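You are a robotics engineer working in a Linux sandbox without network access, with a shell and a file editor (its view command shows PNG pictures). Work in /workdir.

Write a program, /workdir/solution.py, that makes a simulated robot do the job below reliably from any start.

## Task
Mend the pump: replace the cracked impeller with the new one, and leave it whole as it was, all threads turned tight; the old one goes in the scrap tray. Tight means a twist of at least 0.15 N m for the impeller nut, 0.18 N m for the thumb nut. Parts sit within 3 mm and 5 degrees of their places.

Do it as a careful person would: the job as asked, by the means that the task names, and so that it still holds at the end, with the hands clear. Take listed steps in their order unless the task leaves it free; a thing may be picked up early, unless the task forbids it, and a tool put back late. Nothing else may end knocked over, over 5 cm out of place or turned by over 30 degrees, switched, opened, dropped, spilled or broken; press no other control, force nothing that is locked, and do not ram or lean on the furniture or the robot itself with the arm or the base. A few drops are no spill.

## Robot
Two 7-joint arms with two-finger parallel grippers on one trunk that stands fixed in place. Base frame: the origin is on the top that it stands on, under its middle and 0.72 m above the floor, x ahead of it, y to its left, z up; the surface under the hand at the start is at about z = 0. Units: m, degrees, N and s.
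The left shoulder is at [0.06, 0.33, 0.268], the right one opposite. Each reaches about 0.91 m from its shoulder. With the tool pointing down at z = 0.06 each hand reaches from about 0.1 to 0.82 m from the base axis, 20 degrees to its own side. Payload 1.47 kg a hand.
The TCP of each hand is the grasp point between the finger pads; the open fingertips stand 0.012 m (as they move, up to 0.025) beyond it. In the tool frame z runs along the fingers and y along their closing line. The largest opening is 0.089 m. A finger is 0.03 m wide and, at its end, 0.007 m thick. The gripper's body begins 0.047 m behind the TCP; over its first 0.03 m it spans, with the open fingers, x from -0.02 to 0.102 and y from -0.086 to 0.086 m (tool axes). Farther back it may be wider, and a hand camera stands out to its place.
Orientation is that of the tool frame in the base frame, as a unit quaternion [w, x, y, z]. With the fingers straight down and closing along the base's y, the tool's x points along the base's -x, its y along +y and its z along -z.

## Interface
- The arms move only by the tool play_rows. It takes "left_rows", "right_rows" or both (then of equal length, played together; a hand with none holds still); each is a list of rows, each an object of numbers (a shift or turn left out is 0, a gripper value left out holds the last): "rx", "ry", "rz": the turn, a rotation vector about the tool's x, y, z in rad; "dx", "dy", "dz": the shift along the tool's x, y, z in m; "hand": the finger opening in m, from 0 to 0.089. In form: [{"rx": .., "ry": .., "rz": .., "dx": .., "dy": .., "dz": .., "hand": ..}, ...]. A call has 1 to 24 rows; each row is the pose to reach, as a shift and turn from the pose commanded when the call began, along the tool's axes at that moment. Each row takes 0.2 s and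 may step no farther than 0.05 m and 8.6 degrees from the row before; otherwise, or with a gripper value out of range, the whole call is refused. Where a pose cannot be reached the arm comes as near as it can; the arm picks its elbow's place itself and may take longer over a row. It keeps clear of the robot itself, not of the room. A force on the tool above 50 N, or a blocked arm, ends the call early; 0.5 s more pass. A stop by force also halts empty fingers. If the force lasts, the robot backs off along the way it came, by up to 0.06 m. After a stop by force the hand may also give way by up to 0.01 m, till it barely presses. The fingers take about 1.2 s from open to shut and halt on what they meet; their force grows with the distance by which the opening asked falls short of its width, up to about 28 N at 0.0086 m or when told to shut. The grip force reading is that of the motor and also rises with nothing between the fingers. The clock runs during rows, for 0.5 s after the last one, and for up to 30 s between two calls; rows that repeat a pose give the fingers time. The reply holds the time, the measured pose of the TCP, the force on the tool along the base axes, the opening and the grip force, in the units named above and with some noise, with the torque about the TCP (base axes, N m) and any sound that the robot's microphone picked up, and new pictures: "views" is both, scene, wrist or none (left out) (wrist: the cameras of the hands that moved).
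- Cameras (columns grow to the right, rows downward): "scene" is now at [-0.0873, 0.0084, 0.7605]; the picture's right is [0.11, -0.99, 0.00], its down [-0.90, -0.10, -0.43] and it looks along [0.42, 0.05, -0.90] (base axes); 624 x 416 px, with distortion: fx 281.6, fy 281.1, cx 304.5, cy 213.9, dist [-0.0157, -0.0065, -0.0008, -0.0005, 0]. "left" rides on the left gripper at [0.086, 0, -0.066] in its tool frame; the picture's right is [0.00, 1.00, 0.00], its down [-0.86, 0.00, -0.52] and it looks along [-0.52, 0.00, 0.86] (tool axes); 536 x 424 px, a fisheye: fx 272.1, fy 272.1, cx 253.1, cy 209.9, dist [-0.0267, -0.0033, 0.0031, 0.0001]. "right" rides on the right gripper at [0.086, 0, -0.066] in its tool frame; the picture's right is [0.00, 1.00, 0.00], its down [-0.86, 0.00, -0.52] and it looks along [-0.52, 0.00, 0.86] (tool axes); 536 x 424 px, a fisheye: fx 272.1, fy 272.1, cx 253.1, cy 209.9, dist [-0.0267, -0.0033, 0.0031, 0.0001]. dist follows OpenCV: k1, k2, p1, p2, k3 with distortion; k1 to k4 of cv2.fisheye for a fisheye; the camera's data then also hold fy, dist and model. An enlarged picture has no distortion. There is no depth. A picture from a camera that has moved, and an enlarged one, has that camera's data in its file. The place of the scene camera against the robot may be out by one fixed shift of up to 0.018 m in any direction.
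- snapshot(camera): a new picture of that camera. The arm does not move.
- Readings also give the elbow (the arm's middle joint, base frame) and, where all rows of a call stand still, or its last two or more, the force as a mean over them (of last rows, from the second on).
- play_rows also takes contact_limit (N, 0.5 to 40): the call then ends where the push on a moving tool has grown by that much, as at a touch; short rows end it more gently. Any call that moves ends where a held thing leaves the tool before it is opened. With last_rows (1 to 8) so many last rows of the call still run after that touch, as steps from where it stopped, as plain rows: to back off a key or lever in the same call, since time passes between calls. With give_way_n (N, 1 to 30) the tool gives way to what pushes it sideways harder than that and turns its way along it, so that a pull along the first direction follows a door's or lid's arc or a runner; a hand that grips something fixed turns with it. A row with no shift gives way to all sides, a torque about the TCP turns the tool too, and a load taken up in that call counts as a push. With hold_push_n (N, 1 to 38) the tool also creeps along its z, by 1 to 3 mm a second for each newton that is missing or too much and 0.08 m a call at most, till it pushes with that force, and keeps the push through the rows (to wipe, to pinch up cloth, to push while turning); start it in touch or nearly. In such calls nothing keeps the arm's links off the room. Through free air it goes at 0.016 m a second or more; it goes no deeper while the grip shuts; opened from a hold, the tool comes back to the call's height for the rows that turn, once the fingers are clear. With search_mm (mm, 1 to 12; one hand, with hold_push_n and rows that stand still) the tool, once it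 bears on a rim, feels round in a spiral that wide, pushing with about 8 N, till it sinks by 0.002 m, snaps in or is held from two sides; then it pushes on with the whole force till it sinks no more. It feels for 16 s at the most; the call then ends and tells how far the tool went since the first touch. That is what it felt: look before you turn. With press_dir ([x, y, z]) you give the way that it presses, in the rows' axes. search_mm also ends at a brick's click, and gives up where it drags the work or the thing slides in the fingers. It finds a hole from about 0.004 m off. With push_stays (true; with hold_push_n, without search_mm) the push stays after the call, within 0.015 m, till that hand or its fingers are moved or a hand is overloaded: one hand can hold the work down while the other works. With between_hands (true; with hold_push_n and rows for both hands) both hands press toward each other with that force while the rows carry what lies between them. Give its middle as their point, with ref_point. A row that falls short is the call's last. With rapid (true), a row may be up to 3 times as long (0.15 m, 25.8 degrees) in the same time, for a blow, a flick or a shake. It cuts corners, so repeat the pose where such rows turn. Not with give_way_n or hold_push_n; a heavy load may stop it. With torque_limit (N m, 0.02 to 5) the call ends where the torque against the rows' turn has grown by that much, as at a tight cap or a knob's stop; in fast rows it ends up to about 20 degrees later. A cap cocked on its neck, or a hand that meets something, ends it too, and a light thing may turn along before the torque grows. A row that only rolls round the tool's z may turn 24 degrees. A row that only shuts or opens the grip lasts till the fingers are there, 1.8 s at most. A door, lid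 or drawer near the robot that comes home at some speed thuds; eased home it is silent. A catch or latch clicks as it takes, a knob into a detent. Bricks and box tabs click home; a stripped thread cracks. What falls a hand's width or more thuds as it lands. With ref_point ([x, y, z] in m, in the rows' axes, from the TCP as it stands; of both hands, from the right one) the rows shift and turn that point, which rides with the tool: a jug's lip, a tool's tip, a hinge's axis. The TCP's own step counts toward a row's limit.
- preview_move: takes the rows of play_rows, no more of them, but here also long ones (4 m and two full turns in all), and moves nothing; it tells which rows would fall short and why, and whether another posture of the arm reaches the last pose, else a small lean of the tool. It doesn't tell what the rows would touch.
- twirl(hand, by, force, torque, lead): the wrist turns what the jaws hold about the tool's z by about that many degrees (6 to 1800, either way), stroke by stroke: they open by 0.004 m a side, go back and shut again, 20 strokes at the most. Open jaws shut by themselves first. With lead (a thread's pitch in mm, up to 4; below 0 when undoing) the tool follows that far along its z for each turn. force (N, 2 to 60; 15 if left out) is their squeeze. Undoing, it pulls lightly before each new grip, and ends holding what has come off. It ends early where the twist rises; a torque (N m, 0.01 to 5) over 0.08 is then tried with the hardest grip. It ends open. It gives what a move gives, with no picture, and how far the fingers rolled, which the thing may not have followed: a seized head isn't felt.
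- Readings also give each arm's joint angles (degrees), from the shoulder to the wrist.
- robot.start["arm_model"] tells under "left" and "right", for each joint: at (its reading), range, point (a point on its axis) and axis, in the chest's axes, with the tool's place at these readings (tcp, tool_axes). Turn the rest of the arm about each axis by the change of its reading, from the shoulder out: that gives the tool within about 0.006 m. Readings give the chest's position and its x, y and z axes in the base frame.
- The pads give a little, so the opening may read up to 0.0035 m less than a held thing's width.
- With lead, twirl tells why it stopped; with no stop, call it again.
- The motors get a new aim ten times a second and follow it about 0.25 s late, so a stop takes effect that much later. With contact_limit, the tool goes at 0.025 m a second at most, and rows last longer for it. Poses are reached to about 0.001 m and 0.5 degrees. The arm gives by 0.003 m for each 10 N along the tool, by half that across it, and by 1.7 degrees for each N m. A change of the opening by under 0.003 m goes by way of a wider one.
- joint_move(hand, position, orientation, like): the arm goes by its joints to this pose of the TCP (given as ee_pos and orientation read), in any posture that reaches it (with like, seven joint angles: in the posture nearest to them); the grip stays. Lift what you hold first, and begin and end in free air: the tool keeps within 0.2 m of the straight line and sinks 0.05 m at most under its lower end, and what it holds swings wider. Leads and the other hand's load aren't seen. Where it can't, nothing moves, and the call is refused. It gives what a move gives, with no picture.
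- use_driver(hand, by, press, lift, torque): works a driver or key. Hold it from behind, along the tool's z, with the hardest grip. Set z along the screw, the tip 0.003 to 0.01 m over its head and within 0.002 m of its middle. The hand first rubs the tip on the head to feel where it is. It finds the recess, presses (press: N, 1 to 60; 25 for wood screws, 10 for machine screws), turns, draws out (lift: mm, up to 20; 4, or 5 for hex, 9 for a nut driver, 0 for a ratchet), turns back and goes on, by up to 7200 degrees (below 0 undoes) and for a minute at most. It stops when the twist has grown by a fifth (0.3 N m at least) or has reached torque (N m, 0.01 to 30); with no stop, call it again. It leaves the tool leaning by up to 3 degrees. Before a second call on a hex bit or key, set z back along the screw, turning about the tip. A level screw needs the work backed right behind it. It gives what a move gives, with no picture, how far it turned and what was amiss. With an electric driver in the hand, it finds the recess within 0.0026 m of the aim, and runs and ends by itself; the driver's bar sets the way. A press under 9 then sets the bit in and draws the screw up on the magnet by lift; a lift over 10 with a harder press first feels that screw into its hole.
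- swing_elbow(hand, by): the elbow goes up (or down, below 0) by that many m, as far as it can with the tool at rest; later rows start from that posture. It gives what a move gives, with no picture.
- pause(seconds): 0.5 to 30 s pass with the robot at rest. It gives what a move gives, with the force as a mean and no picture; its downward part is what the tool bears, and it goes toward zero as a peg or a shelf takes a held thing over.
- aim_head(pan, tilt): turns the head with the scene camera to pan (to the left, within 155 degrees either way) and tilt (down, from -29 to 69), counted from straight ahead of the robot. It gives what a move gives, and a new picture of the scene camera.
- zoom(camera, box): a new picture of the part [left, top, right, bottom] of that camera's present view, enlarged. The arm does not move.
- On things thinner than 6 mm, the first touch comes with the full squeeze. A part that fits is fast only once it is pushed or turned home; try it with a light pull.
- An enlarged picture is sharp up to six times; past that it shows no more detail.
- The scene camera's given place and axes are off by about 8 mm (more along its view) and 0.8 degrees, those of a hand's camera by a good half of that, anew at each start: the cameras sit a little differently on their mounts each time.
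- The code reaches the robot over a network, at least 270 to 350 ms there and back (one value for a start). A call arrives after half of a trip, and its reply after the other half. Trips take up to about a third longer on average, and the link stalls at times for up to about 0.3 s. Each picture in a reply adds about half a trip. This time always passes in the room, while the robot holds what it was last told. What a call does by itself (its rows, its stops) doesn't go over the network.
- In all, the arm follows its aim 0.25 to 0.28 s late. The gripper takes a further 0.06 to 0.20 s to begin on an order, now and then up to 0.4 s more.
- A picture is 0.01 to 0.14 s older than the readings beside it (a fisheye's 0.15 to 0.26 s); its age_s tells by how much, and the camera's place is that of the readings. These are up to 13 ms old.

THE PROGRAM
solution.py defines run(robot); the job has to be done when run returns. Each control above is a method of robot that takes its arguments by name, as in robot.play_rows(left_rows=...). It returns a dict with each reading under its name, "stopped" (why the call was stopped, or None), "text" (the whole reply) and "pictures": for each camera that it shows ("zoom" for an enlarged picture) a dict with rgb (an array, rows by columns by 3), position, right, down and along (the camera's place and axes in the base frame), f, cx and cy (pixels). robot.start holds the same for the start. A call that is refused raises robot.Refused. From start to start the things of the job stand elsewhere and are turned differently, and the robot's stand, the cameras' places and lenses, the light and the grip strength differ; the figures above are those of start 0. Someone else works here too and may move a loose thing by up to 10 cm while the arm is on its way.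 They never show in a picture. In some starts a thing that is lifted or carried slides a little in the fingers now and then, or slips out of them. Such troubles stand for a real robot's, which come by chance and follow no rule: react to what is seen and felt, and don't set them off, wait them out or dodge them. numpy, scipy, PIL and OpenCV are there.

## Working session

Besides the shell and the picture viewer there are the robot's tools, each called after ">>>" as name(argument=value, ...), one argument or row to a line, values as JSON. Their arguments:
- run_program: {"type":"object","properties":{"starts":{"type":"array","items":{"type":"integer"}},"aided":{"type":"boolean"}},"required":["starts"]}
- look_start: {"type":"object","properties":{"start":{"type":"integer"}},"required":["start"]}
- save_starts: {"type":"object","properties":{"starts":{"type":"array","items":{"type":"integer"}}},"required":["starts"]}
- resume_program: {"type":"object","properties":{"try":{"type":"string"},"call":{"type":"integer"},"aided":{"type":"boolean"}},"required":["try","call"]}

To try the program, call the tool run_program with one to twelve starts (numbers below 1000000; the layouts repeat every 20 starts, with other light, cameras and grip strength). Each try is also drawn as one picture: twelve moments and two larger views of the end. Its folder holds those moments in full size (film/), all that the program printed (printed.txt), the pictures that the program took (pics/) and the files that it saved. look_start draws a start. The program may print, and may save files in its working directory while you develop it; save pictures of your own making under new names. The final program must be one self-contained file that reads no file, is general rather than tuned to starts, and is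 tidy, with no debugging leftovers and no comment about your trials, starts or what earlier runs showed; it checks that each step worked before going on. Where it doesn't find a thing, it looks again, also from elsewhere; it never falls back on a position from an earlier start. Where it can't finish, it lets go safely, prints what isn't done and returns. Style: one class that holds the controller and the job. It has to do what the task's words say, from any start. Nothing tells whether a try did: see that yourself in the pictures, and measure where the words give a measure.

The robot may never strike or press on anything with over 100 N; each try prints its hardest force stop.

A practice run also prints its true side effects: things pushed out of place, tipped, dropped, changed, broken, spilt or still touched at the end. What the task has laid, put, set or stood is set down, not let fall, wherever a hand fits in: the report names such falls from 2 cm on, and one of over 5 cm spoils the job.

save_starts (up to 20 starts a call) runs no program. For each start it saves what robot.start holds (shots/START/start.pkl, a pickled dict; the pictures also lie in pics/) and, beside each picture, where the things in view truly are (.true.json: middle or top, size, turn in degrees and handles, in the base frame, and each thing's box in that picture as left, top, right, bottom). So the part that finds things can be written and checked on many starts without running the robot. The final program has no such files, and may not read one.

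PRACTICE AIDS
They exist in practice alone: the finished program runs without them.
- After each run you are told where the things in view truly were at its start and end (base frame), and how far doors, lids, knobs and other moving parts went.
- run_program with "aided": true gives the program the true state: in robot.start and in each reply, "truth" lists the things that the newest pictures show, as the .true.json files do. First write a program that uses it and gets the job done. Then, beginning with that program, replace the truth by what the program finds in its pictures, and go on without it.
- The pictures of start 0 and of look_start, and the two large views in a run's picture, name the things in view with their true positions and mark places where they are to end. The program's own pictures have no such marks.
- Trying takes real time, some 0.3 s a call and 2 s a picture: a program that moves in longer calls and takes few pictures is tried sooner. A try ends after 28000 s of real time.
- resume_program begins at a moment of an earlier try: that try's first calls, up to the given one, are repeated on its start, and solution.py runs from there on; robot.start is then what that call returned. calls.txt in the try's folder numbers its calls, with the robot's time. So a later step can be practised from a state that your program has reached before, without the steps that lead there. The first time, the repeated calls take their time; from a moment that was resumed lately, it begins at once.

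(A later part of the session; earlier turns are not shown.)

```bash
cd /workdir && sed -n 1,620p src/d_class.py
```

```text
def link_angles(reach, z):
    """Leans of upper arm and forearm from the upright that put the tool, pointing down, there."""
    wrist = np.array([z + WRIST_ABOVE - SHOULDER_Z, reach - WRIST_BEHIND])
    span = np.linalg.norm(wrist)
    cosines = (span**2 + LINKS**2 - LINKS[::-1]**2) / (2 * span * LINKS)
    return heading_of(wrist) + np.degrees(np.arccos(np.clip(cosines, -1, 1))) * [-1, 1]


def tool_frame(yaw, tilt=0):
    """Tool axes with the fingers down and the camera's side toward the heading yaw, then tilted so that it rises."""
    return turned([0, 0, yaw]) * [1, -1, -1] @ turned([0, tilt, 0])


def straightened(pose, tilt):
    """The pose (x, y, z, yaw) of a hand that leans away, once it has swung its fingers in under its body."""
    return pose + np.array([*(0.13 * unit(max(-tilt, 0))[1] * unit(pose[3])), 0, 0])


def largest(mask):
    """The largest connected part of a mask."""
    labels = cv2.connectedComponents(mask)[1]
    return mask * (labels == 1 + np.bincount(labels.ravel(), minlength=2)[1:].argmax())


def depth_inside(mask):
    """How far each cell of the map is from the nearest one outside the mask."""
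    return cv2.distanceTransform(mask.astype(np.uint8), cv2.DIST_L2, 5) * CELL


def cells(x, y):
    """Indices of the map's cells at those places."""
    return tuple(np.clip(np.rint((value - origin) / CELL).astype(int), 0, size - 1)
                 for value, origin, size in zip((x, y), GRID[0, 0], GRID.shape))


def bench_top(bare, pump):
    """The cells that are well within the bench's rim. It runs square to the pump, where the bare top ends."""
    seen = largest(cv2.morphologyEx(bare.astype(np.uint8), cv2.MORPH_OPEN, disc(2))) > 0
    inside = np.ones_like(bare)
    for heading in pump[3] + np.arange(0, 360, 90):
        depths = (GRID[..., :2] - pump[:2]) @ unit(heading)
        counts, edges = np.histogram(depths[seen], np.arange(0, 2, 0.01))
        inside &= depths < edges[1 + np.argmax(counts[3:] < np.maximum(0.25 * counts[:-3], 5))] - 0.005
    return inside


def unseen_heights(unseen):
    """How tall the unseen cells of the bench may be."""
    labels = cv2.connectedComponents(cv2.morphologyEx(unseen, cv2.MORPH_OPEN, disc(3)))[1]
    wide = cv2.morphologyEx(unseen, cv2.MORPH_OPEN, disc(10)) * labels
    return unseen * np.where(cv2.dilate(np.isin(labels, wide[wide > 0]).astype(np.uint8), disc(4)), TALL, LOW)


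def leaflet_heights(heights, pump):
    """A long straight front of tall cells beside the pump is the foot of the leaflet, which leans back from there."""
    places, across, tall = GRID[..., :2], unit(pump[3] + 90), heights == TALL
    nearer = places - 0.01 * np.sign((places - pump[:2]) @ across)[..., None] * across
    front = places[tall & (heights[cells(*np.moveaxis(nearer, -1, 0))] < TALL)]
    headings = pump[3] + np.r_[60:121, 240:301]
    depths = (front - pump[:2]) @ unit(headings)
    lines = np.abs(depths.T - np.arange(0.04, 0.5, CELL)[:, None, None]) < 0.008
    line = np.unravel_index(lines.sum(-1).argmax(), lines.shape[:2])
    if lines[line].sum() < 90:
        return np.zeros_like(heights)
    back, aside = ((places - front[lines[line]].mean(0)) @ unit(headings[line[1]] + turn) for turn in (0, 90))
    leaflet = tall & (back > -0.02) & (back < 0.17) & (np.abs(aside) < 0.3)
    return leaflet * (0.025 * np.ceil(back / 0.012) + 0.055).clip(0.055, TALL)


def new_part(name, shape, colour, seat_z, **more):
    return SimpleNamespace(name=name, shape=shape, colour=colour, seat=np.array([0, 0, seat_z, 0.0]), pose=None,
                           where="pump", turn=0.0, askew=False, **SHAPES[shape], **more)


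class PumpRepair:
    """Takes the pump apart, swaps its impeller and builds it up again.

    A step that does not work raises RuntimeError, or LookupError where the arm has no way to go. Each part's
    `where` (pump, loose, hand, bench, unsure or lost) lets the step be taken up again from the state that it left.
    """

    def __init__(self, robot):
        self.robot = robot
        self.reading = dict(robot.start)
        self.hand = self.worker = self.helper = None
        self.raised = set()
        self.aim, self.yaw, self.tilt = np.zeros(3), 0.0, 0.0
        self.mounts = {}
        self.views, self.bad_spots = [], []
        self.bare, self.fixed = np.zeros(GRID.shape[:2], bool), np.zeros(GRID.shape[:2])
        self.heights = self.levels = self.room = self.elbow_room = None
        self.thumb_nuts = [new_part(f"{side} thumb nut", "thumb nut", "brass", 0.14, pitch=0.00125, twist=0.26)
                           for side in ("near", "far")]
        self.guard = new_part("guard", "guard", "blue", PUMP_TOP)
        self.cap_nut = new_part("impeller nut", "cap nut", "red", 0.11, pitch=0.001, twist=0.22)
        self.old = new_part("cracked impeller", "impeller", "tan", 0.08)
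        self.new = new_part("new impeller", "impeller", "white", 0.08)
        self.tray = new_part("scrap tray", "tray", "orange", 0)
        self.new.where = self.tray.where = "lost"
        self.things = [*self.thumb_nuts, self.guard, self.cap_nut, self.old, self.new, self.tray]

    # The job

    def run(self):
        steps = [("find the pump", self.survey, ()), ("measure the pump", self.calibrate, ()),
                 ("find the new impeller", self.visit, (self.new,))]
        steps += [(f"take off the {part.name}", self.remove, (part,))
                  for part in (*self.thumb_nuts, self.guard, self.cap_nut)]
        steps += [("see how the shaft is turned", self.sight_shaft, ()),
                  ("put the cracked impeller in the scrap tray", self.scrap, ())]
        steps += [(f"fit the {part.name}", self.install, (part,))
                  for part in (self.new, self.cap_nut, self.guard, *self.thumb_nuts)]
        while steps and self.attempt(*steps[0]):
            steps.pop(0)
        if not self.attempt("bring the hands clear", self.stand_clear, ()):
            steps.append(("bring the hands clear",))
        print("Not done: " + "; ".join(step[0] for step in steps) if steps else "The pump is mended.")

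    def attempt(self, label, step, arguments):
        for _ in range(TRIES):
            try:
                self.back_off()
                step(*arguments)
                print(f"Done: {label}")
                return True
            except (RuntimeError, LookupError) as trouble:
                print(f"Trouble in '{label}': {trouble}")
        return False

    def remove(self, part):
        if part.where == "pump":
            self.over_seat(part, self.worker)
            self.seen_in_place(part, 0.004, 10)
        if part.where in ("pump", "loose"):
            self.take_off(part, self.worker)
        if part.where == "hand":
            self.lay_down()
        else:
            self.visit(part)

    def sight_shaft(self):
        """The shaft's six flats leave the blades two ways to point; the new ones are to point as the old ones do."""
        self.over_seat(self.old, self.worker)
        turn = self.seen_in_place(self.old, 0.004, 60)[3] - self.old.seat[3]
        self.new.seat[3] = self.old.pose[3] = self.old.seat[3] + 60 * np.rint(turn / 60)

    def install(self, part):
        self.pick_up(part, self.worker)
        if hasattr(part, "pitch"):
            self.screw_on(part)
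        else:
            self.slide_on(part)
        self.back_off()
        error = wrap(part.seat[3] - self.seen_in_place(part, 0.002, 14)[3], part.period)
        if abs(error) > 2:
            # The impeller has some play on its shaft.
            self.grasp(part)
            self.move(turn=error, turn_pace=3, torque_limit=0.2)
            self.back_off()
            self.seen_in_place(part, 0.002, 3.5)
        part.where, part.pose = "pump", part.seat.copy()

    def scrap(self):
        if self.held:
            self.lay_down()
        self.visit(self.tray)
        self.pick_up(self.old, self.hand)
        self.visit(self.tray)
        self.set_down(self.tray.pose[:2], TRAY_FLOOR)
        self.lift(0.05)
        pose = self.tray_pose()
        if pose is None or np.linalg.norm(pose[:2] - self.old.pose[:2]) > 0.03:
            raise RuntimeError("the cracked impeller is not seen in the tray")

    def stand_clear(self):
        if self.held:
            self.lay_down()
        self.raise_arms()

    # Readings

    @property
    def held(self):
        return next((part for part in self.things if part.where == "hand"), None)

    @property
    def tcp(self):
        return np.array(self.reading[self.hand + "_ee_pos"])

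    @property
    def gap(self):
        return self.reading[self.hand + "_finger_gap"]

    @property
    def force(self):
        return np.array(self.reading[self.hand + "_ft_force"])

    @property
    def base(self):
        return BASES[self.hand]

    def tool_axes(self):
        return Rotation.from_quat(np.roll(self.reading[self.hand + "_orientation"], -1)).as_matrix()

    def command(self, name, **arguments):
        try:
            reply = getattr(self.robot, name)(**arguments)
        except self.robot.Refused as refusal:
            raise LookupError(f"{name} was refused: {refusal}") from refusal
        self.reading.update(reply)
        return reply

    def note_stop(self):
        """After a move that ended early, take the measured pose for the commanded one."""
        x, y, _ = self.tool_axes().T
        self.aim, self.yaw = self.tcp, self.wrist_yaw(self.tcp, heading_of(y) + 90)
        if self.tilt:
            self.tilt = np.degrees(np.arcsin(x[2]))

    def check_hold(self, stopped):
        part = self.held
        if part and "left the tool" in (stopped or ""):
            self.feel()
        if part and self.gap < SHUT:
            part.where, part.pose = "lost", np.array([*self.tcp[:2], 0, 0])
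            raise RuntimeError(f"the {part.name} is no longer between the fingers")

    def feel(self):
        """The mean force on the hand at rest."""
        self.command("pause", seconds=0.5)
        return self.force

    # Small moves

    def move(self, shift=(0, 0, 0), turn=0, tilt=0, grip=None, pace=0.02, turn_pace=22, about=None, **limits):
        """Set the fingers, then shift the tool (base axes) and tilt it or turn it, about itself or about a place.

        Tells whether a limit ended the move.
        """
        rows = [] if grip is None else [{"hand": grip}]
        lever = np.zeros(3) if about is None else np.array([*(about - self.tcp[:2]), 0])
        count = int(np.ceil(max(np.linalg.norm(shift) / pace, abs(turn) / turn_pace, abs(tilt) / 6)))
        way = np.zeros(3)
        for share in np.linspace(0, 1, count + 1)[1:]:
            way = share * np.asarray(shift) + lever - turned([0, 0, share * turn]) @ lever
            row = [*(way @ tool_frame(self.yaw, self.tilt)), *(share * np.radians([tilt, -turn]))]
            rows.append(dict(zip(("dx", "dy", "dz", "ry", "rz"), map(float, row))))
        if not rows:
            return False
        reply = self.command("play_rows", **{self.hand + "_rows": rows}, **limits)
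        self.aim, self.yaw, self.tilt = self.aim + way, self.yaw + turn, self.tilt + tilt
        stopped = reply["stopped"] or ("the arm fell short of its aim" if "out of reach" in reply["text"] else None)
        if stopped and "contact_limit" in limits and "measured" not in stopped and not np.any([*way[:2], tilt]):
            self.aim[2] = self.tcp[2]
        elif stopped:
            self.note_stop()
        self.check_hold(stopped)
        if stopped and (not limits or not reply["stopped"] or "blocked" in stopped):
            raise RuntimeError(stopped)
        return bool(stopped)

    def lift(self, rise, **options):
        return self.move((0, 0, rise), **options)

    def lower(self, z, limit=5, pace=0.005):
        """Go down to z or to a touch; tells whether something was touched."""
        return self.lift(z - self.aim[2], pace=max(pace, abs(z - self.aim[2]) / 22), contact_limit=limit)

    def centre(self, place):
        """Bring the TCP over the place by its readings."""
        for _ in range(3):
            miss = place - self.tcp[:2]
            if np.linalg.norm(miss) < 0.0008:
                break
            self.move([*(0.6 * miss), 0])

    def back_off(self, least=0):
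        """Let go of what is still on the pump, rise clear of whatever is under the hand, and point the tool down."""
        if self.hand is None or self.hand in self.raised:
            return
        self.map_obstacles()
        z = max(self.aim[2] + least, 0.16 if self.tilt else 0)
        pose = straightened(np.array([*self.aim[:2], z - 0.012, self.yaw]), self.tilt)
        z = self.free_height(pose, 0) + 0.012
        self.lift(round(z - self.aim[2], 4), grip=OPEN if not self.held and self.gap < 0.037 else None, pace=0.018)
        self.move([*(pose[:2] - self.aim[:2]), 0], tilt=-self.tilt)

    # Long moves

    def wrist_yaw(self, place, yaw=None, period=360):
        """The like of yaw that is nearest to the middle of the wrist's range at that place."""
        outward = heading_of(place[:2] - self.base)
        return outward if yaw is None else outward + wrap(yaw - outward, period)

    def joint_move(self, hand, position, axes, joints):
        mirror = -np.sign(BASES[hand][1])
        reply = self.command("joint_move", hand=hand, position=np.asarray(position).tolist(),
                             orientation=np.roll(Rotation.from_matrix(axes).as_quat(), 1).tolist(),
                             like=(joints * np.array([mirror, 1, mirror, 1, mirror, 1, mirror])).tolist())
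        return reply["stopped"]

    def swing_to(self, pose):
        outward = self.wrist_yaw(pose)
        upper, fore = link_angles(np.linalg.norm(pose[:2] - self.base), pose[2]) - LINK_BENDS
        stopped = self.joint_move(self.hand, pose[:3], tool_frame(pose[3]),
                                  [outward, upper, 0, fore - upper, 0, 180 - fore, outward - pose[3]])
        self.raised.discard(self.hand)
        self.aim, self.yaw = np.array(pose[:3]), pose[3]
        if stopped:
            self.note_stop()
        self.check_hold(stopped)
        if stopped:
            raise RuntimeError(stopped)

    def ready_pose(self):
        inward = -50 * np.sign(self.base[1])
        return np.array([*(self.base + 0.38 * unit(inward)), 0.42, inward])

    def raise_arms(self):
        """Stand both arms upright, out of each other's way and of the head's view."""
        if self.hand and self.hand not in self.raised:
            self.travel(self.ready_pose())
        for hand in sorted(set(BASES) - self.raised, key=lambda h: abs(self.reading[h + "_ee_pos"][1])):
            inward = -50 * np.sign(BASES[hand][1])
            stopped = self.joint_move(hand, [*(BASES[hand] + 0.28 * unit(inward)), 0.985],
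                                      tool_frame(inward, 90), [inward, 0, 0, 10, 0, 80, 0])
            if stopped:
                raise RuntimeError(stopped)
            self.raised.add(hand)

    def use(self, hand):
        """Work with this arm from now on, with the other one raised."""
< truncated lines 333-360 >
... *stops, goal])
        for stops in routes:
            legs = [self.between(a, b, np.linspace(0, 1, 20)) for a, b in zip(stops, stops[1:])]
            rooms.append(min(self.clearance(np.concatenate(legs)).min(), 0.02))
            if rooms[-1] == 0.02:
                break
        if max(rooms) < min(0, *self.clearance([start, goal])) - 0.003:
            return []
        return routes[np.argmax(np.greater(rooms, max(rooms) - 0.004))]

    def travel(self, goal):
        """Go to a pose (x, y, z, yaw), if need be by way of the ready pose, and only if a way leads back to that."""
        self.use(self.hand)
        self.map_obstacles()
        start, goal, ready = np.array([*self.aim, self.yaw]), np.array(goal, float), self.ready_pose()
        way_in = self.route(ready, goal)
        if not way_in:
            raise LookupError("no clear way there is known")
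        way_out = [np.array([*start[:2], ready[2], start[3]])]
        for stop in self.route(start, goal) or (self.route(start, ready) or way_out) + way_in:
            if np.abs(stop - [*self.aim, self.yaw]).max() > 1e-4:
                self.swing_to(stop)

    def travel_over(self, pose, leeway=0.0):
        """Go to the pose, or as little above it and beside it as there is room for; tells whether that was possible."""
        self.map_obstacles()
        steps = np.arange(-leeway, leeway + 0.01, 0.02)
        for shift in sorted(itertools.product(steps, steps), key=np.linalg.norm):
            place = np.add(pose[:2], shift)
            reach = np.clip(np.linalg.norm(place - self.base), *REACH)
            goal = np.array([*(self.base + reach * unit(self.wrist_yaw(place))), *pose[2:]])
            goal[2] = self.free_height(goal, 0.008)
            if self.clearance(goal)[0] > 0.003 and abs(goal[3] - self.wrist_yaw(goal)) < WRIST_LIMIT + 8:
                try:
                    self.travel(goal)
                except LookupError:
                    break
                return True
        return False

    # The room for the hand

    def map_room(self):
        """Enter in the map for good what does not move: the leaflet and whatever is beyond the bench's rim."""
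        self.fixed = WALL * ~bench_top(self.bare, self.guard.seat)
        self.map_obstacles()
        self.fixed += leaflet_heights(self.heights, self.guard.seat)

    def map_obstacles(self, target=None):
        """For each level of height, work out how far each cell is from anything taller.

        A target is left out; and since the hand feels its way down to it, the pump is then drawn tightly.
        """
        heights = np.zeros(GRID.shape[:2])
        known = np.zeros_like(self.bare)

        def add(middle, heading, half, radius, top, explains=0.0, wall=1):
            local = np.abs((GRID[..., :2] - middle) @ turned([0, 0, heading])[:2, :2])
            distance = np.linalg.norm(np.maximum(local - half, 0), axis=-1) - radius
            inside = (distance <= 0) & (distance > -wall)
            heights[inside] = np.maximum(heights[inside], top)
            known[distance <= explains] = True

        for base in BASES.values():
            add(base, 0, 0, 0.07, 0.19, 0.08)
        add((0, 0), 0, 0, 0.05, 0.06, 0.03)
        add((-0.015, 0), 0, (0.08, 0.015), 0.008, 0.11, 0.03)
        if self.guard.pose is not None:
            pump = self.guard.seat[:2], self.guard.seat[3]
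            add(*pump, (0.08, 0.06), 0.002, PUMP_TOP, 0.045)
            add(*pump, (0.09, 0), 0.012, 0.015)
            add(*pump, (0, 0.07), 0.012, 0.015)
            if target is None:
                add(*pump, (STUD_OFFSET, 0), 0.016, 0.16)
                add(*pump, 0, 0.046, 0.16)
            for nut in self.thumb_nuts:
                add(nut.seat[:2], 0, 0, 0.009, 0.156)
        for thing in self.things:
            if thing.where in AT_REST and thing.pose is not None:
                hidden = thing.radius + (0.03 if thing is self.tray else 0.015)
                self.bare[np.linalg.norm(GRID[..., :2] - thing.pose[:2], axis=-1) < hidden] = True
                top = 0 if thing is target else thing.pose[2] + thing.height
                if thing is self.guard:
                    add(thing.pose[:2], 0, 0, 0.013, top)
                    top -= 0.019
                    add(thing.pose[:2], thing.pose[3], (STUD_OFFSET, 0), 0.016, top)
                add(thing.pose[:2], 0, 0, thing.radius, top, *((0.04, 0.025) if thing is self.tray else ()))
        known = largest(cv2.morphologyEx((known | self.bare).astype(np.uint8), cv2.MORPH_OPEN, disc(2)))
        unseen = (cv2.morphologyEx(known, cv2.MORPH_CLOSE, disc(2)) == 0) & (self.fixed < WALL)
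        heights[unseen] = unseen_heights(unseen.astype(np.uint8))[unseen]
        heights = np.where(self.fixed, np.maximum(self.fixed, heights * ~unseen), heights)
        self.heights, self.levels = heights, np.unique(heights)
        self.room = np.array([depth_inside(heights <= level) for level in self.levels])
        self.elbow_room = depth_inside((heights < WALL) | NO_WALL)

    def clearance(self, poses, tilt=0, hand=None, opening=None):
        """The sideways room left round the hand, its arm and its load at each pose (x, y, z, yaw)."""
        poses, opening = np.atleast_2d(poses), opening or max(self.gap, OPEN)
        up, back = unit(tilt)
        discs = HAND_DISCS + [(0, side * (opening / 2 + y), z, radius)
                              for side in (1, -1) for y, z, radius in FINGER_DISCS]
        if tilt > 0:
            discs += [(-way * back, y, z + way * up, radius) for way, y, z, radius in TILTED_DISCS]
        else:
            discs = [(x * up - z * back, y, z * up + (x + radius) * back, radius) for x, y, z, radius in discs]
        part = self.held
        if part and part.askew:
            discs += [(*(tool_frame(0, angle) @ part.middle - [0, 0, 1.1 * part.extent]), 1.1 * part.extent)
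                      for angle in (0, tilt)]
        elif part:
            discs.append((0, 0, -part.depth, part.radius))
            if part is self.guard:
                discs += [(*(side * STUD_OFFSET * unit(part.turn)), -0.035, 0.018) for side in (1, -1)]
        discs = np.array(discs)
        places, yaws = poses[:, :1] + 1j * poses[:, 1:2], np.exp(1j * np.radians(poses[:, 3:]))
        wrists, base = places - WRIST_ABOVE * back * yaws, complex(*BASES[hand or self.hand])
        outward = np.exp(1j * np.angle(wrists - base))
        spots = np.hstack([places + yaws * (discs[:, :2] @ [1, 1j]), wrists + outward * (ARM_DISCS[:, :2] @ [1, 1j])])
        discs = np.vstack([discs, ARM_DISCS - [0, 0, 0.21 * (1 - up), 0]])
        level = np.maximum(np.searchsorted(self.levels, poses[:, 2:3] + discs[:, 2] - 0.006) - 1, 0)
        rooms = self.room[(level, *cells(spots.real, spots.imag))] - discs[:, 3]
        # The arm keeps clear of the head's mast by itself.
        from_mast = np.abs(spots - spots.real.clip(-0.08, 0)) - 0.02 - discs[:, 3]
        # A folded arm's elbow stands out behind its base, or behind the hand if that is tilted.
        reach = np.abs(wrists - base)
        elbows = base - (0.26 * yaws * (reach < 0.31) if tilt > 0 else outward * np.maximum(0.41 - reach, 0))
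        from_walls = self.elbow_room[cells(elbows.real, elbows.imag)] - 0.085
        unstretched = 5 * (0.647 - np.hypot(reach - WRIST_BEHIND, poses[:, 2:3] + WRIST_ABOVE * up - SHOULDER_Z))
        return np.hstack([rooms, from_mast[:, :-len(ARM_DISCS)], from_walls, unstretched]).min(1)

    def free_height(self, pose, room):
        """The lowest height from the pose's upward at which the hand has that room, or else the most."""
        poses = pose + np.outer(np.arange(0, 0.25, 0.005), [0, 0, 1, 0])
        return poses[np.argmax(np.minimum(self.clearance(poses), room)), 2]

    def roomiest_yaw(self, place, z, yaws=None):
        """The yaw, of those given or of all, that leaves the hand most room at the place, and that room."""
        outward = self.wrist_yaw(place)
        turns = np.arange(-WRIST_RANGE, WRIST_RANGE + 1, 10) if yaws is None else wrap(np.subtract(yaws, outward))
        rooms = self.clearance([[*place[:2], z, outward + turn] for turn in turns], opening=OPEN)
        rooms -= np.abs(turns) > WRIST_LIMIT + 1
        best = np.argmax(np.minimum(rooms, 0.04) - 5e-5 * np.abs(turns))
        return outward + turns[best], rooms[best]

    def turn_range(self, z):
        """The lowest and the highest yaw to which the hand can turn at the height z under its present place."""
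        ends = []
        for way in (-1, 1):
            turns = way * np.arange(10, WRIST_RANGE + 11 - way * (self.yaw - self.wrist_yaw(self.aim)), 10)
            rows = [{"dz": float(self.aim[2] - z), "rz": float(-np.radians(turn))} for turn in (0, *turns)]
            short = re.search(r"fall short: row (\d+)",
                              self.command("preview_move", **{self.hand + "_rows": rows[:24]})["text"])
            free = self.clearance([[*self.aim, self.yaw + turn] for turn in turns]) > 0.01
            count = min(int(short.group(1)) - 2 if short else 23, np.argmin([*free, False]))
            ends.append(self.yaw + way * 10 * max(count - 1, 0))
        if ends[1] - ends[0] < 60:
            raise RuntimeError("there is no room to turn the hand")
        return ends

    # Pictures

    def view_of(self, picture, camera):
        """A picture with its camera's place, corrected for how the camera really sits on its mount."""
        mount = self.mounts.get(camera, np.zeros(6))
        axes = np.column_stack([picture["right"], picture["down"], picture["along"]])
        return {"fy": picture["f"], **picture, "camera": camera, "axes": axes @ turned(mount[3:]),
                "position": picture["position"] + axes @ mount[:3] / 1000}

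    def wide_view(self, reply, camera):
        """A whole picture, with its tones counted from the bench's and with the arms that may block it."""
        view = self.view_of(reply["pictures"][camera], camera)
        tone = tones(view)
        near = (np.abs(GRID[..., :2] - [0.2, 0]) < [0.2, 0.24]).all(-1)
        bench = sample(tone, project(view, GRID[self.bare if self.bare.any() else near][::7]))
        bench = bench[bench[:, 0] > 3.8]
        view["tone"] = tone - (np.median(bench, 0) if len(bench) > 40 else np.float32([4.8, 0, 0]))
        view["arms"] = [([*base, z], 0.085) for base in BASES.values() for z in (0, 0.06, 0.12)]
        view["arms"] += [(ball, 0.13) for hand, base in BASES.items()
                         for ball in np.linspace([*base, SHOULDER_Z], self.reading[hand + "_elbow"], 4)]
        return view

    @staticmethod
    def unblocked(view, points):
        rays = points - view["position"]
        rays = rays / np.linalg.norm(rays, axis=-1, keepdims=True)
        balls = np.array([ball for ball, _ in view["arms"]]) - view["position"]
        radii = np.array([radius for _, radius in view["arms"]])
        return (rays @ balls.T < np.sqrt(np.maximum((balls**2).sum(1) - radii**2, 0))).all(-1)

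    def note_bench(self, view):
        """Mark the cells where the picture shows the bare bench; rim and leaflet stay as the head has seen them."""
        mask = coloured(cv2.GaussianBlur(view["tone"], (0, 0), 1), "bench").astype(np.uint8)
        seen = sample(cv2.morphologyEx(mask, cv2.MORPH_OPEN, disc(2)), project(view, GRID)) > 0
        if view["camera"] != "scene":
            steep = np.linalg.norm(GRID - view["position"], axis=-1) < 1.8 * view["position"][2]
            seen &= steep & (self.fixed == 0)
        self.bare |= seen & self.unblocked(view, GRID)
        return view

    def head_views(self):
        self.raise_arms()
        for pan in (-50, 50, 0):
            yield self.wide_view(self.command("aim_head", pan=pan, tilt=62), "scene")

    def hand_view(self):
        return self.note_bench(self.wide_view(self.command("snapshot", camera=self.hand), self.hand))

    def views_from_above(self, place):
        hand = self.hand
        for turn in (-120, 0, 120):
            self.use(hand)
            if self.travel_over([*place, 0.42, self.wrist_yaw(place) + turn]):
                yield self.hand_view()

    def close_picture(self, middle, radius):
        """An enlarged picture from the hand's camera of what lies round a point."""
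        axes = self.tool_axes()
        right, down, along = CAMERA_AXES @ axes.T
        lens = self.robot.start["pictures"][self.hand]
        view = self.view_of({**lens, "position": self.tcp + axes @ CAMERA_PLACE,
                             "right": right, "down": down, "along": along}, self.hand)
        corners = project(view, middle + radius * np.vstack([view["axes"].T, -view["axes"].T]))
        size = np.array(lens["rgb"].shape[1::-1])
        half = np.clip(np.ptp(corners, axis=0).max() / 2, 30, size[1] / 2)
        centre = np.clip((corners.max(0) + corners.min(0)) / 2, half, size - half)
        box = np.rint([*(centre - half), *(centre + half)]).astype(int).tolist()
        return self.command("zoom", camera=self.hand, box=box)["pictures"]["zoom"]

    def trace(self, part, guess, reach, sweep=0):
        """Look closely for an upright part. Gives the picture, the pixel of its top and its fitted pose, or None."""
        top = np.array([0, 0, part.face])
        picture = self.close_picture(guess[:3] + 0.8 * top, part.extent + reach + 0.004)
        view = self.view_of(picture, self.hand)
        pose, share = fit_outline(view, part.shape, guess, reach, sweep)
        sink, rise, lean = (part.sink, 0.007, 8) if self.hand in self.mounts else (0.025, 0.025, 12)
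        if share < part.match or not -sink < pose[2] - guess[2] < rise or np.hypot(*pose[4:]) > lean:
            return None
        pose[:2] = placed(pose, np.array([0, 0, part.height / 2]))[:2]
        return picture, project(view, pose[:3] + top), pose

    def locate(self, part, guess, reach, sweep=0):
        """The pose (x, y, z, turn) of a part that stands upright at the guess's height, or None."""
        traced = self.trace(part, guess, reach, sweep)
        if traced is None:
            return None
        picture, pixel, pose = traced
        place = on_plane(self.view_of(picture, self.hand), pixel, guess[2] + part.face)
        return np.array([*place[:2], guess[2], pose[3]])

    def seen_in_place(self, part, shift, turn):
        """The part's pose, if the hand's camera shows it within that shift and turn of its place on the pump."""
        for _ in range(3):
            pose = self.locate(part, part.seat, 0.006, max(turn, 15))
            if (pose is not None and np.linalg.norm(pose[:2] - part.seat[:2]) < shift
                    and abs(wrap(pose[3] - part.seat[3], part.period)) <= turn):
                return pose
            self.travel_over([*self.aim, self.yaw - np.copysign(25, self.yaw - self.wrist_yaw(self.aim))])
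        raise RuntimeError(f"the {part.name} is not seen in its place on the pump")

    # Finding things
```

```bash
cd /workdir && sed -n 331,362p src/d_class.py; sed -n 620,900p src/d_class.py
```

```text
    def use(self, hand):
        """Work with this arm from now on, with the other one raised."""
        if hand != self.hand:
            self.raise_arms()
            self.hand = hand
        if hand in self.raised:
            self.swing_to(self.ready_pose())

    def between(self, start, goal, shares):
        """Poses (x, y, z, yaw) at those shares of the way that the joints take from one pose to another."""
        ends = [[self.wrist_yaw(pose), *link_angles(np.linalg.norm(pose[:2] - self.base), pose[2]), pose[3]]
                for pose in (start, goal)]
        way = ends[0] + np.outer(shares, np.subtract(ends[1], ends[0]))
        up, out = unit(way[:, 1:3]) @ LINKS
        places = self.base + ((out + WRIST_BEHIND) * unit(way[:, 0])).T
        return np.column_stack([places, up + SHOULDER_Z - WRIST_ABOVE, way[:, 3]])

    def route(self, start, goal):
        """The stops on the lowest way between two poses that keeps clear of everything; none if there is no way."""
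        routes, rooms = [[start, goal]], []
        for height, shares, yaw in itertools.product(np.arange(min(start[2], goal[2]) + 0.01, 0.48, 0.02),
                                                     ((0.35, 0.65), (0, 0.65), (0.35, 1), (0, 1), (0, 0.5, 1)),
                                                     (None, start[3], goal[3])):
            stops = self.between(start, goal, shares)
            # A middle stop leads round the mast.
            stops[1:-1, 0] += 0.09 * (stops[1:-1, 0] < 0.2)
            stops[:, 2] = np.maximum(stops[:, 2], height)
            outward = np.array([self.wrist_yaw(stop) for stop in stops])
            stops[:, 3] = np.clip(stops[:, 3] if yaw is None else yaw, outward - WRIST_LIMIT, outward + WRIST_LIMIT)
            routes.append([start, *stops, goal])
        for stops in routes:
            legs = [self.between(a, b, np.linspace(0, 1, 20)) for a, b in zip(stops, stops[1:])]

    def set_pump(self, studs):
        """Work out where each part belongs from the places of the near and the far stud."""
        for part in self.things[:-1]:
            part.seat[[0, 1, 3]] = *studs.mean(0), heading_of(studs[1] - studs[0])
        for nut, stud in zip(self.thumb_nuts, studs):
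            nut.seat[:2] = stud
        for part in self.things:
            if part.where == "pump":
                part.pose = part.seat.copy()

    def survey(self):
        self.views = [self.note_bench(view) for view in self.head_views()]
        sights = [studs for studs in map(pump_in, self.views) if studs is not None]
        for hand in BASES:
            if not sights:
                self.use(hand)
                sights = [studs for studs in map(pump_in, self.views_from_above(self.ready_pose()[:2]))
                          if studs is not None]
        if not sights:
            raise RuntimeError("no pump is seen")
        studs = sights[-1]
        self.helper, self.worker = sorted(BASES, key=lambda hand: np.linalg.norm(studs.mean(0) - BASES[hand]))
        self.set_pump(studs[np.argsort(np.linalg.norm(studs - BASES[self.worker], axis=1))])
        self.map_room()

    def calibrate(self):
        """From views of the thumb nuts from all sides, find the studs and how the hand's camera really sits."""
        self.use(self.worker)
        middle, line = self.guard.seat[:2].copy(), self.wrist_yaw(self.guard.seat, self.guard.seat[3], 180)
        studs = np.array([nut.seat[:2] for nut in self.thumb_nuts])
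        sights = []
        for shift, z, turn in ((0, 0.32, 0), (0, 0.22, 90), (0.03, 0.21, 45), (-0.03, 0.21, -45), (0, 0.22, -90)):
            place = studs.mean(0) + shift * unit(line)
            self.map_obstacles()
            yaw, room = self.roomiest_yaw(place, z, line + turn + np.array([0, 15, 30]) * np.sign(turn))
            if room < 0.01:
                continue
            self.travel([*place, z, yaw])
            for k, nut in enumerate(self.thumb_nuts):
                reach = 0.016 if any(sight[0] == k for sight in sights) else 0.04
                traced = self.trace(nut, np.array([*studs[k], *nut.seat[2:]]), reach)
                if traced:
                    sights.append((k, *traced[:2]))
                    studs[k] = on_plane(self.view_of(traced[0], self.hand), traced[1], STUD_NUT_TOP)[:2]

        def misses(unknown):
            self.mounts[self.hand] = unknown[:6]
            return np.concatenate([on_plane(self.view_of(picture, self.hand), pixel, STUD_NUT_TOP)[:2] * 1000
                                   - unknown[6:].reshape(2, 2)[k] for k, picture, pixel in sights])

        if len(sights) < 6:
            raise RuntimeError("the thumb nuts are not seen clearly")
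        unknown = least_squares(lambda u: np.r_[2 * np.arcsinh(misses(u) / 0.3), u[:3] / 5, u[3:6] / 0.5],
                                np.r_[np.zeros(6), studs.ravel() * 1000]).x
        studs = unknown[6:].reshape(2, 2) / 1000
        if (np.percentile(np.abs(misses(unknown)), 80) > 0.6
                or abs(np.linalg.norm(studs[1] - studs[0]) - 2 * STUD_OFFSET) > 0.0015):
            del self.mounts[self.hand]
            raise RuntimeError("the views of the thumb nuts disagree")
        self.set_pump(studs)
        self.bare[:] = False
        for view in self.views:
            view["position"] = view["position"] + [*(studs.mean(0) - middle), 0]
            self.note_bench(view)
        self.map_room()
        self.views = [*self.views_from_above(studs.mean(0)), *self.views]
        self.map_obstacles()
        for thing in (self.new, self.tray):
            seen = [patch for view in self.views for patch in self.candidates(view, thing)
                    if thing is self.tray or three_bladed(patch)]
            if seen:
                thing.where, thing.pose = "bench", np.array([*seen[0].place[:2], 0, 0])
        self.map_room()

    def candidates(self, view, thing):
        """Patches of the picture that may be the thing, on the bench or on the pump; the likeliest come first."""
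        heights = self.heights if thing is self.new else self.fixed
        level, tallest = (0.025, WALL) if thing is self.tray else (0.6 * thing.height, 0.2)
        found = [patch for patch in patches(view, thing.colour, level, thing.patch)
                 if patch.on_bench > 0.35 and heights[cells(*patch.place[:2])] < tallest]
        if thing is not self.tray and thing.pose is not None:
            found += [patch for z, holder in ((0.11, self.guard.seat), (0.02, self.tray.pose)) if holder is not None
                      for patch in patches(view, thing.colour, z, thing.patch)
                      if np.linalg.norm(patch.place[:2] - holder[:2]) < 0.12]
        # The thumb nuts and the cracked impeller are much of one colour.
        alike = self.thumb_nuts + [self.old] * (self.old.where != "pump")
        twins = [other for other in alike if thing in alike and other is not thing and other.where in AT_REST]
        found = [patch for patch in found if self.unblocked(view, patch.place) and all(
            np.linalg.norm(on_plane(view, patch.pixel, twin.pose[2] + 0.012)[:2] - twin.pose[:2]) > twin.extent
            for twin in twins)]
        return sorted(found, key=lambda patch: (
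            thing is self.new and not three_bladed(patch),
            -patch.on_bench if thing.pose is None else np.linalg.norm(patch.place[:2] - thing.pose[:2])))

    def search_views(self):
        """Ever more pictures to look for a thing in: from where the hand is, from the head, then from all over."""
        if self.hand not in self.raised:
            hand, place = self.hand, self.aim[:2]
            yield self.hand_view()
            self.use(hand)
            yield from self.views_from_above(place)
        if not self.held:
            yield from list(self.head_views())[::-1]
            for hand, heading in itertools.product((self.worker, self.helper), (50, 80, 10, -40)):
                self.use(hand)
                yield from self.views_from_above(self.base + 0.36 * unit(-heading * np.sign(self.base[1])))

    def hands_for(self, place, first, slack=0.0):
        """Work with each arm in turn that reaches the place, with empty fingers out of its camera's way."""
        for hand in [self.hand] if self.held else sorted(BASES, key=lambda other: other != first):
            if REACH[0] - slack < np.linalg.norm(place[:2] - BASES[hand]) < REACH[1]:
                self.use(hand)
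                if not self.held and self.gap < WIDE - 0.005:
                    self.move(grip=WIDE)
                yield hand

    def tray_pose(self):
        seen = self.candidates(self.hand_view(), self.tray)
        return np.array([*seen[0].place[:2], 0, 0]) if seen else None

    def hover(self, thing, hand):
        """Bring a hand, this one if it can, over the thing so that it could go down to it."""
        for _ in self.hands_for(thing.pose, hand):
            round_about = self.wrist_yaw(thing.pose) + np.arange(-WRIST_RANGE, WRIST_RANGE + 1, 10)
            choices = [(yaws, 0) for yaws in (round_about, *np.array_split(round_about, 5))]
            if thing.grips:
                choices.insert(0, (thing.pose[3] + np.arange(0, 360, thing.grips), 0.015))
            if thing is self.guard:
                # Gripped as it was taken off, it goes back the same way round.
                choices.insert(0, ([thing.pose[3] - 180 * np.rint(thing.turn / 180)], 0.01))
            for yaws, least_room in choices:
                self.map_obstacles(thing)
                yaw, room = self.roomiest_yaw(thing.pose, thing.depth, yaws)
                # A hand with a load stands back, so that its camera sees past that.
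                place = thing.pose[:2] - (0.035 if self.held else 0) * unit(yaw)
                if room > least_room and self.travel_over([*place, thing.depth + 0.06, yaw]):
                    return True
        return False

    def approach(self, thing, hand):
        """Stop over a thing and take its pose closely. Tells whether it stands upright about where it was."""
        for _ in range(3):
            if thing.where != "bench" or not self.hover(thing, hand):
                break
            pose = self.tray_pose() if thing is self.tray else self.locate(thing, thing.pose, 0.025, thing.period // 2)
            if pose is None:
                break
            change, thing.pose = pose - thing.pose, pose
            if np.linalg.norm(change[:2]) < 0.012 and abs(wrap(change[3], thing.grips or 1)) < 12:
                return True
        if thing.where == "bench":
            thing.where = "unsure"
        return False

    def inspect(self, thing, place):
        """From views on all sides of the place, find how a thing lies: its foot's middle and its axes, or None."""
        for _ in self.hands_for(place, self.worker, slack=0.05):
            looks, seen = 0, []
            for turn in (-140, -70, 0, 70, 140)[::1 if self.yaw < self.wrist_yaw(place) else -1]:
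                yaw = self.wrist_yaw(place) + turn
                viewpoint = [*(place[:2] + 0.025 * unit(yaw)), place[2] + 0.07 + thing.extent, yaw]
                if not self.travel_over(viewpoint, leeway=0.06):
                    continue
                looks, view = looks + 1, self.hand_view()
                misses = [(np.linalg.norm(on_plane(view, patch.pixel, place[2]) - place), patch)
                          for patch in self.candidates(view, thing)]
                miss, patch = min(misses, key=lambda pair: pair[0], default=(1, None))
                seen += [patch] * int(miss < 0.08)
                if len(seen) > 1:
                    place = meeting_point([patch.view for patch in seen], [patch.pixel for patch in seen])
                    if not -0.02 < place[2] < 0.22:
                        return None
            if len(seen) > 1:
                foot, axes, score = fit_solid(seen, thing.shape, [self.floor_at(place), PUMP_TOP, thing.seat[2]],
                                              0.005 if self.hand in self.mounts else 0.025)
                return (foot, axes) if score > 0.62 else None
            if looks > 2:
                break
        return None

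    def floor_at(self, place):
        in_tray = self.tray.where == "bench" and np.linalg.norm(place[:2] - self.tray.pose[:2]) < 0.05
        return TRAY_FLOOR * in_tray

    def find(self, thing):
        """Search for a thing that is not where it was: its foot's middle and its axes."""
        tried = []
        for patch in (patch for view in self.search_views() for patch in self.candidates(view, thing)):
            if thing is self.tray:
                return patch.place, np.eye(3)
            if all(np.linalg.norm(patch.place - place) > 0.025 for place in tried):
                tried.append(patch.place)
                lie = self.inspect(thing, patch.place)
                if lie:
                    return lie
        raise RuntimeError(f"the {thing.name} is not found")

    def visit(self, thing, hand=None):
        """Find a thing wherever it is by now, have it stand upright on the bench, and stop over it."""
        for _ in range(5):
            if self.approach(thing, hand or self.worker):
                return
            foot, axes = self.find(thing)
            thing.pose = np.array([*foot[:2], self.floor_at(foot), heading_of(axes[:, 0])])
            thing.where = "bench" if thing is self.tray or (axes[2, 2] > 0.9 and foot[2] < 0.02) else "unsure"
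            if self.approach(thing, hand or self.worker):
                return
            if thing is not self.tray:
                self.rescue(thing, foot, axes)
        raise RuntimeError(f"the {thing.name} does not stand where a hand can get at it")

    # Handling parts

    def grasp(self, part):
        """Go down round the upright part and shut the fingers on it."""
        part.askew = False
        turn = wrap(part.pose[3] - self.yaw, part.grips) if part.grips else 0
        self.move([*(part.pose[:2] - self.aim[:2]), 0], turn * (abs(turn) < 12), turn_pace=8,
                  grip=part.width + (0.016 if self.hand in self.mounts else 0.026))
        self.shut_on(part, part.pose[:3] + [0, 0, part.depth], 0.002)
        if abs(self.gap - part.width) > 0.004:
            raise RuntimeError(f"the fingers did not close squarely on the {part.name}")

    def shut_on(self, part, tcp, slack):
        """Feel down till the tool is within slack of that place, and shut the fingers."""
        if self.lower(tcp[2]) and self.tcp[2] > tcp[2] + slack:
            raise RuntimeError(f"the fingers met something on their way to the {part.name}")
        self.centre(tcp[:2])
        self.move(grip=0)
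        if self.gap < SHUT:
            raise RuntimeError(f"the fingers did not close on the {part.name}")

    def take(self, part):
        """Note that the part is in the hand, and lift it clear."""
        part.where, part.turn = "hand", part.pose[3] - self.yaw
        self.back_off(least=0.02)

    def draw_out(self, part):
        """Pull the gripped part up by feel, giving way wherever it binds."""
        top = self.aim[2] + 0.03
        for _ in range(4):
            if not self.lift(top - self.aim[2], pace=0.005, contact_limit=14):
                return
            self.give_way(self.feel())
        raise RuntimeError(f"the {part.name} does not come off")

    def pick_up(self, part, hand):
        """Get the part into this hand; where only the other hand gets at it, that one passes it by way of the bench."""
        for _ in range(2):
            if self.held:
                self.lay_down(shared=self.hand != hand)
            if part.where in ("pump", "loose"):
                self.take_off(part, hand)
            else:
                self.visit(part, hand)
                self.grasp(part)
                self.take(part)
            if self.hand == hand:
                return
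        raise RuntimeError(f"the {hand} hand cannot get at the {part.name}")

    def askew_grips(self, part, foot, axis):
        """Ways to grip a part that lies askew, the best first: the pose, the hand's tilt and the fingers' opening."""
        lean = lean_of(axis)
        along, above, sides, opening, leeway = part.depth - 0.016, 0.016, [0], part.width + 0.018, 90
        if part.shape == "impeller" and lean > 60:
            along, above, opening = 0.0095, 0.005, WIDEST
        elif part is self.guard and lean > 120:
            along, above, sides, opening, leeway = 0.026, 0.008, [GUARD_WALL, -GUARD_WALL], 0.03, 25
        elif part is self.guard and lean > 40:
            along, leeway = 0.088, 12
        middle = foot + along * axis + [0, 0, above]
        middle[2] = max(middle[2], 0.028 + PUMP_TOP * (foot[2] + part.height / 2 * axis[2] > PUMP_TOP))
        ways = np.array(list(itertools.product(self.wrist_yaw(middle) + np.arange(-WRIST_LIMIT, WRIST_LIMIT + 1, 3),
                                               np.linspace(-0.009, 0.009, 5), sides, (0, 0.006))))
        aside = np.abs(wrap(ways[:, 0] - heading_of(axis))) * (15 < lean < 165)
        across = np.minimum(aside, 180 - aside)
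        poses = np.array([[*(middle + turned([0, 0, way[0]]) @ way[1:]), way[0]] for way in ways])
        costs = 1e-5 * aside + 5e-5 * across + (across > leeway) + 0.3 * np.hypot(ways[:, 1], ways[:, 3])
        for spot in self.bad_spots:
```

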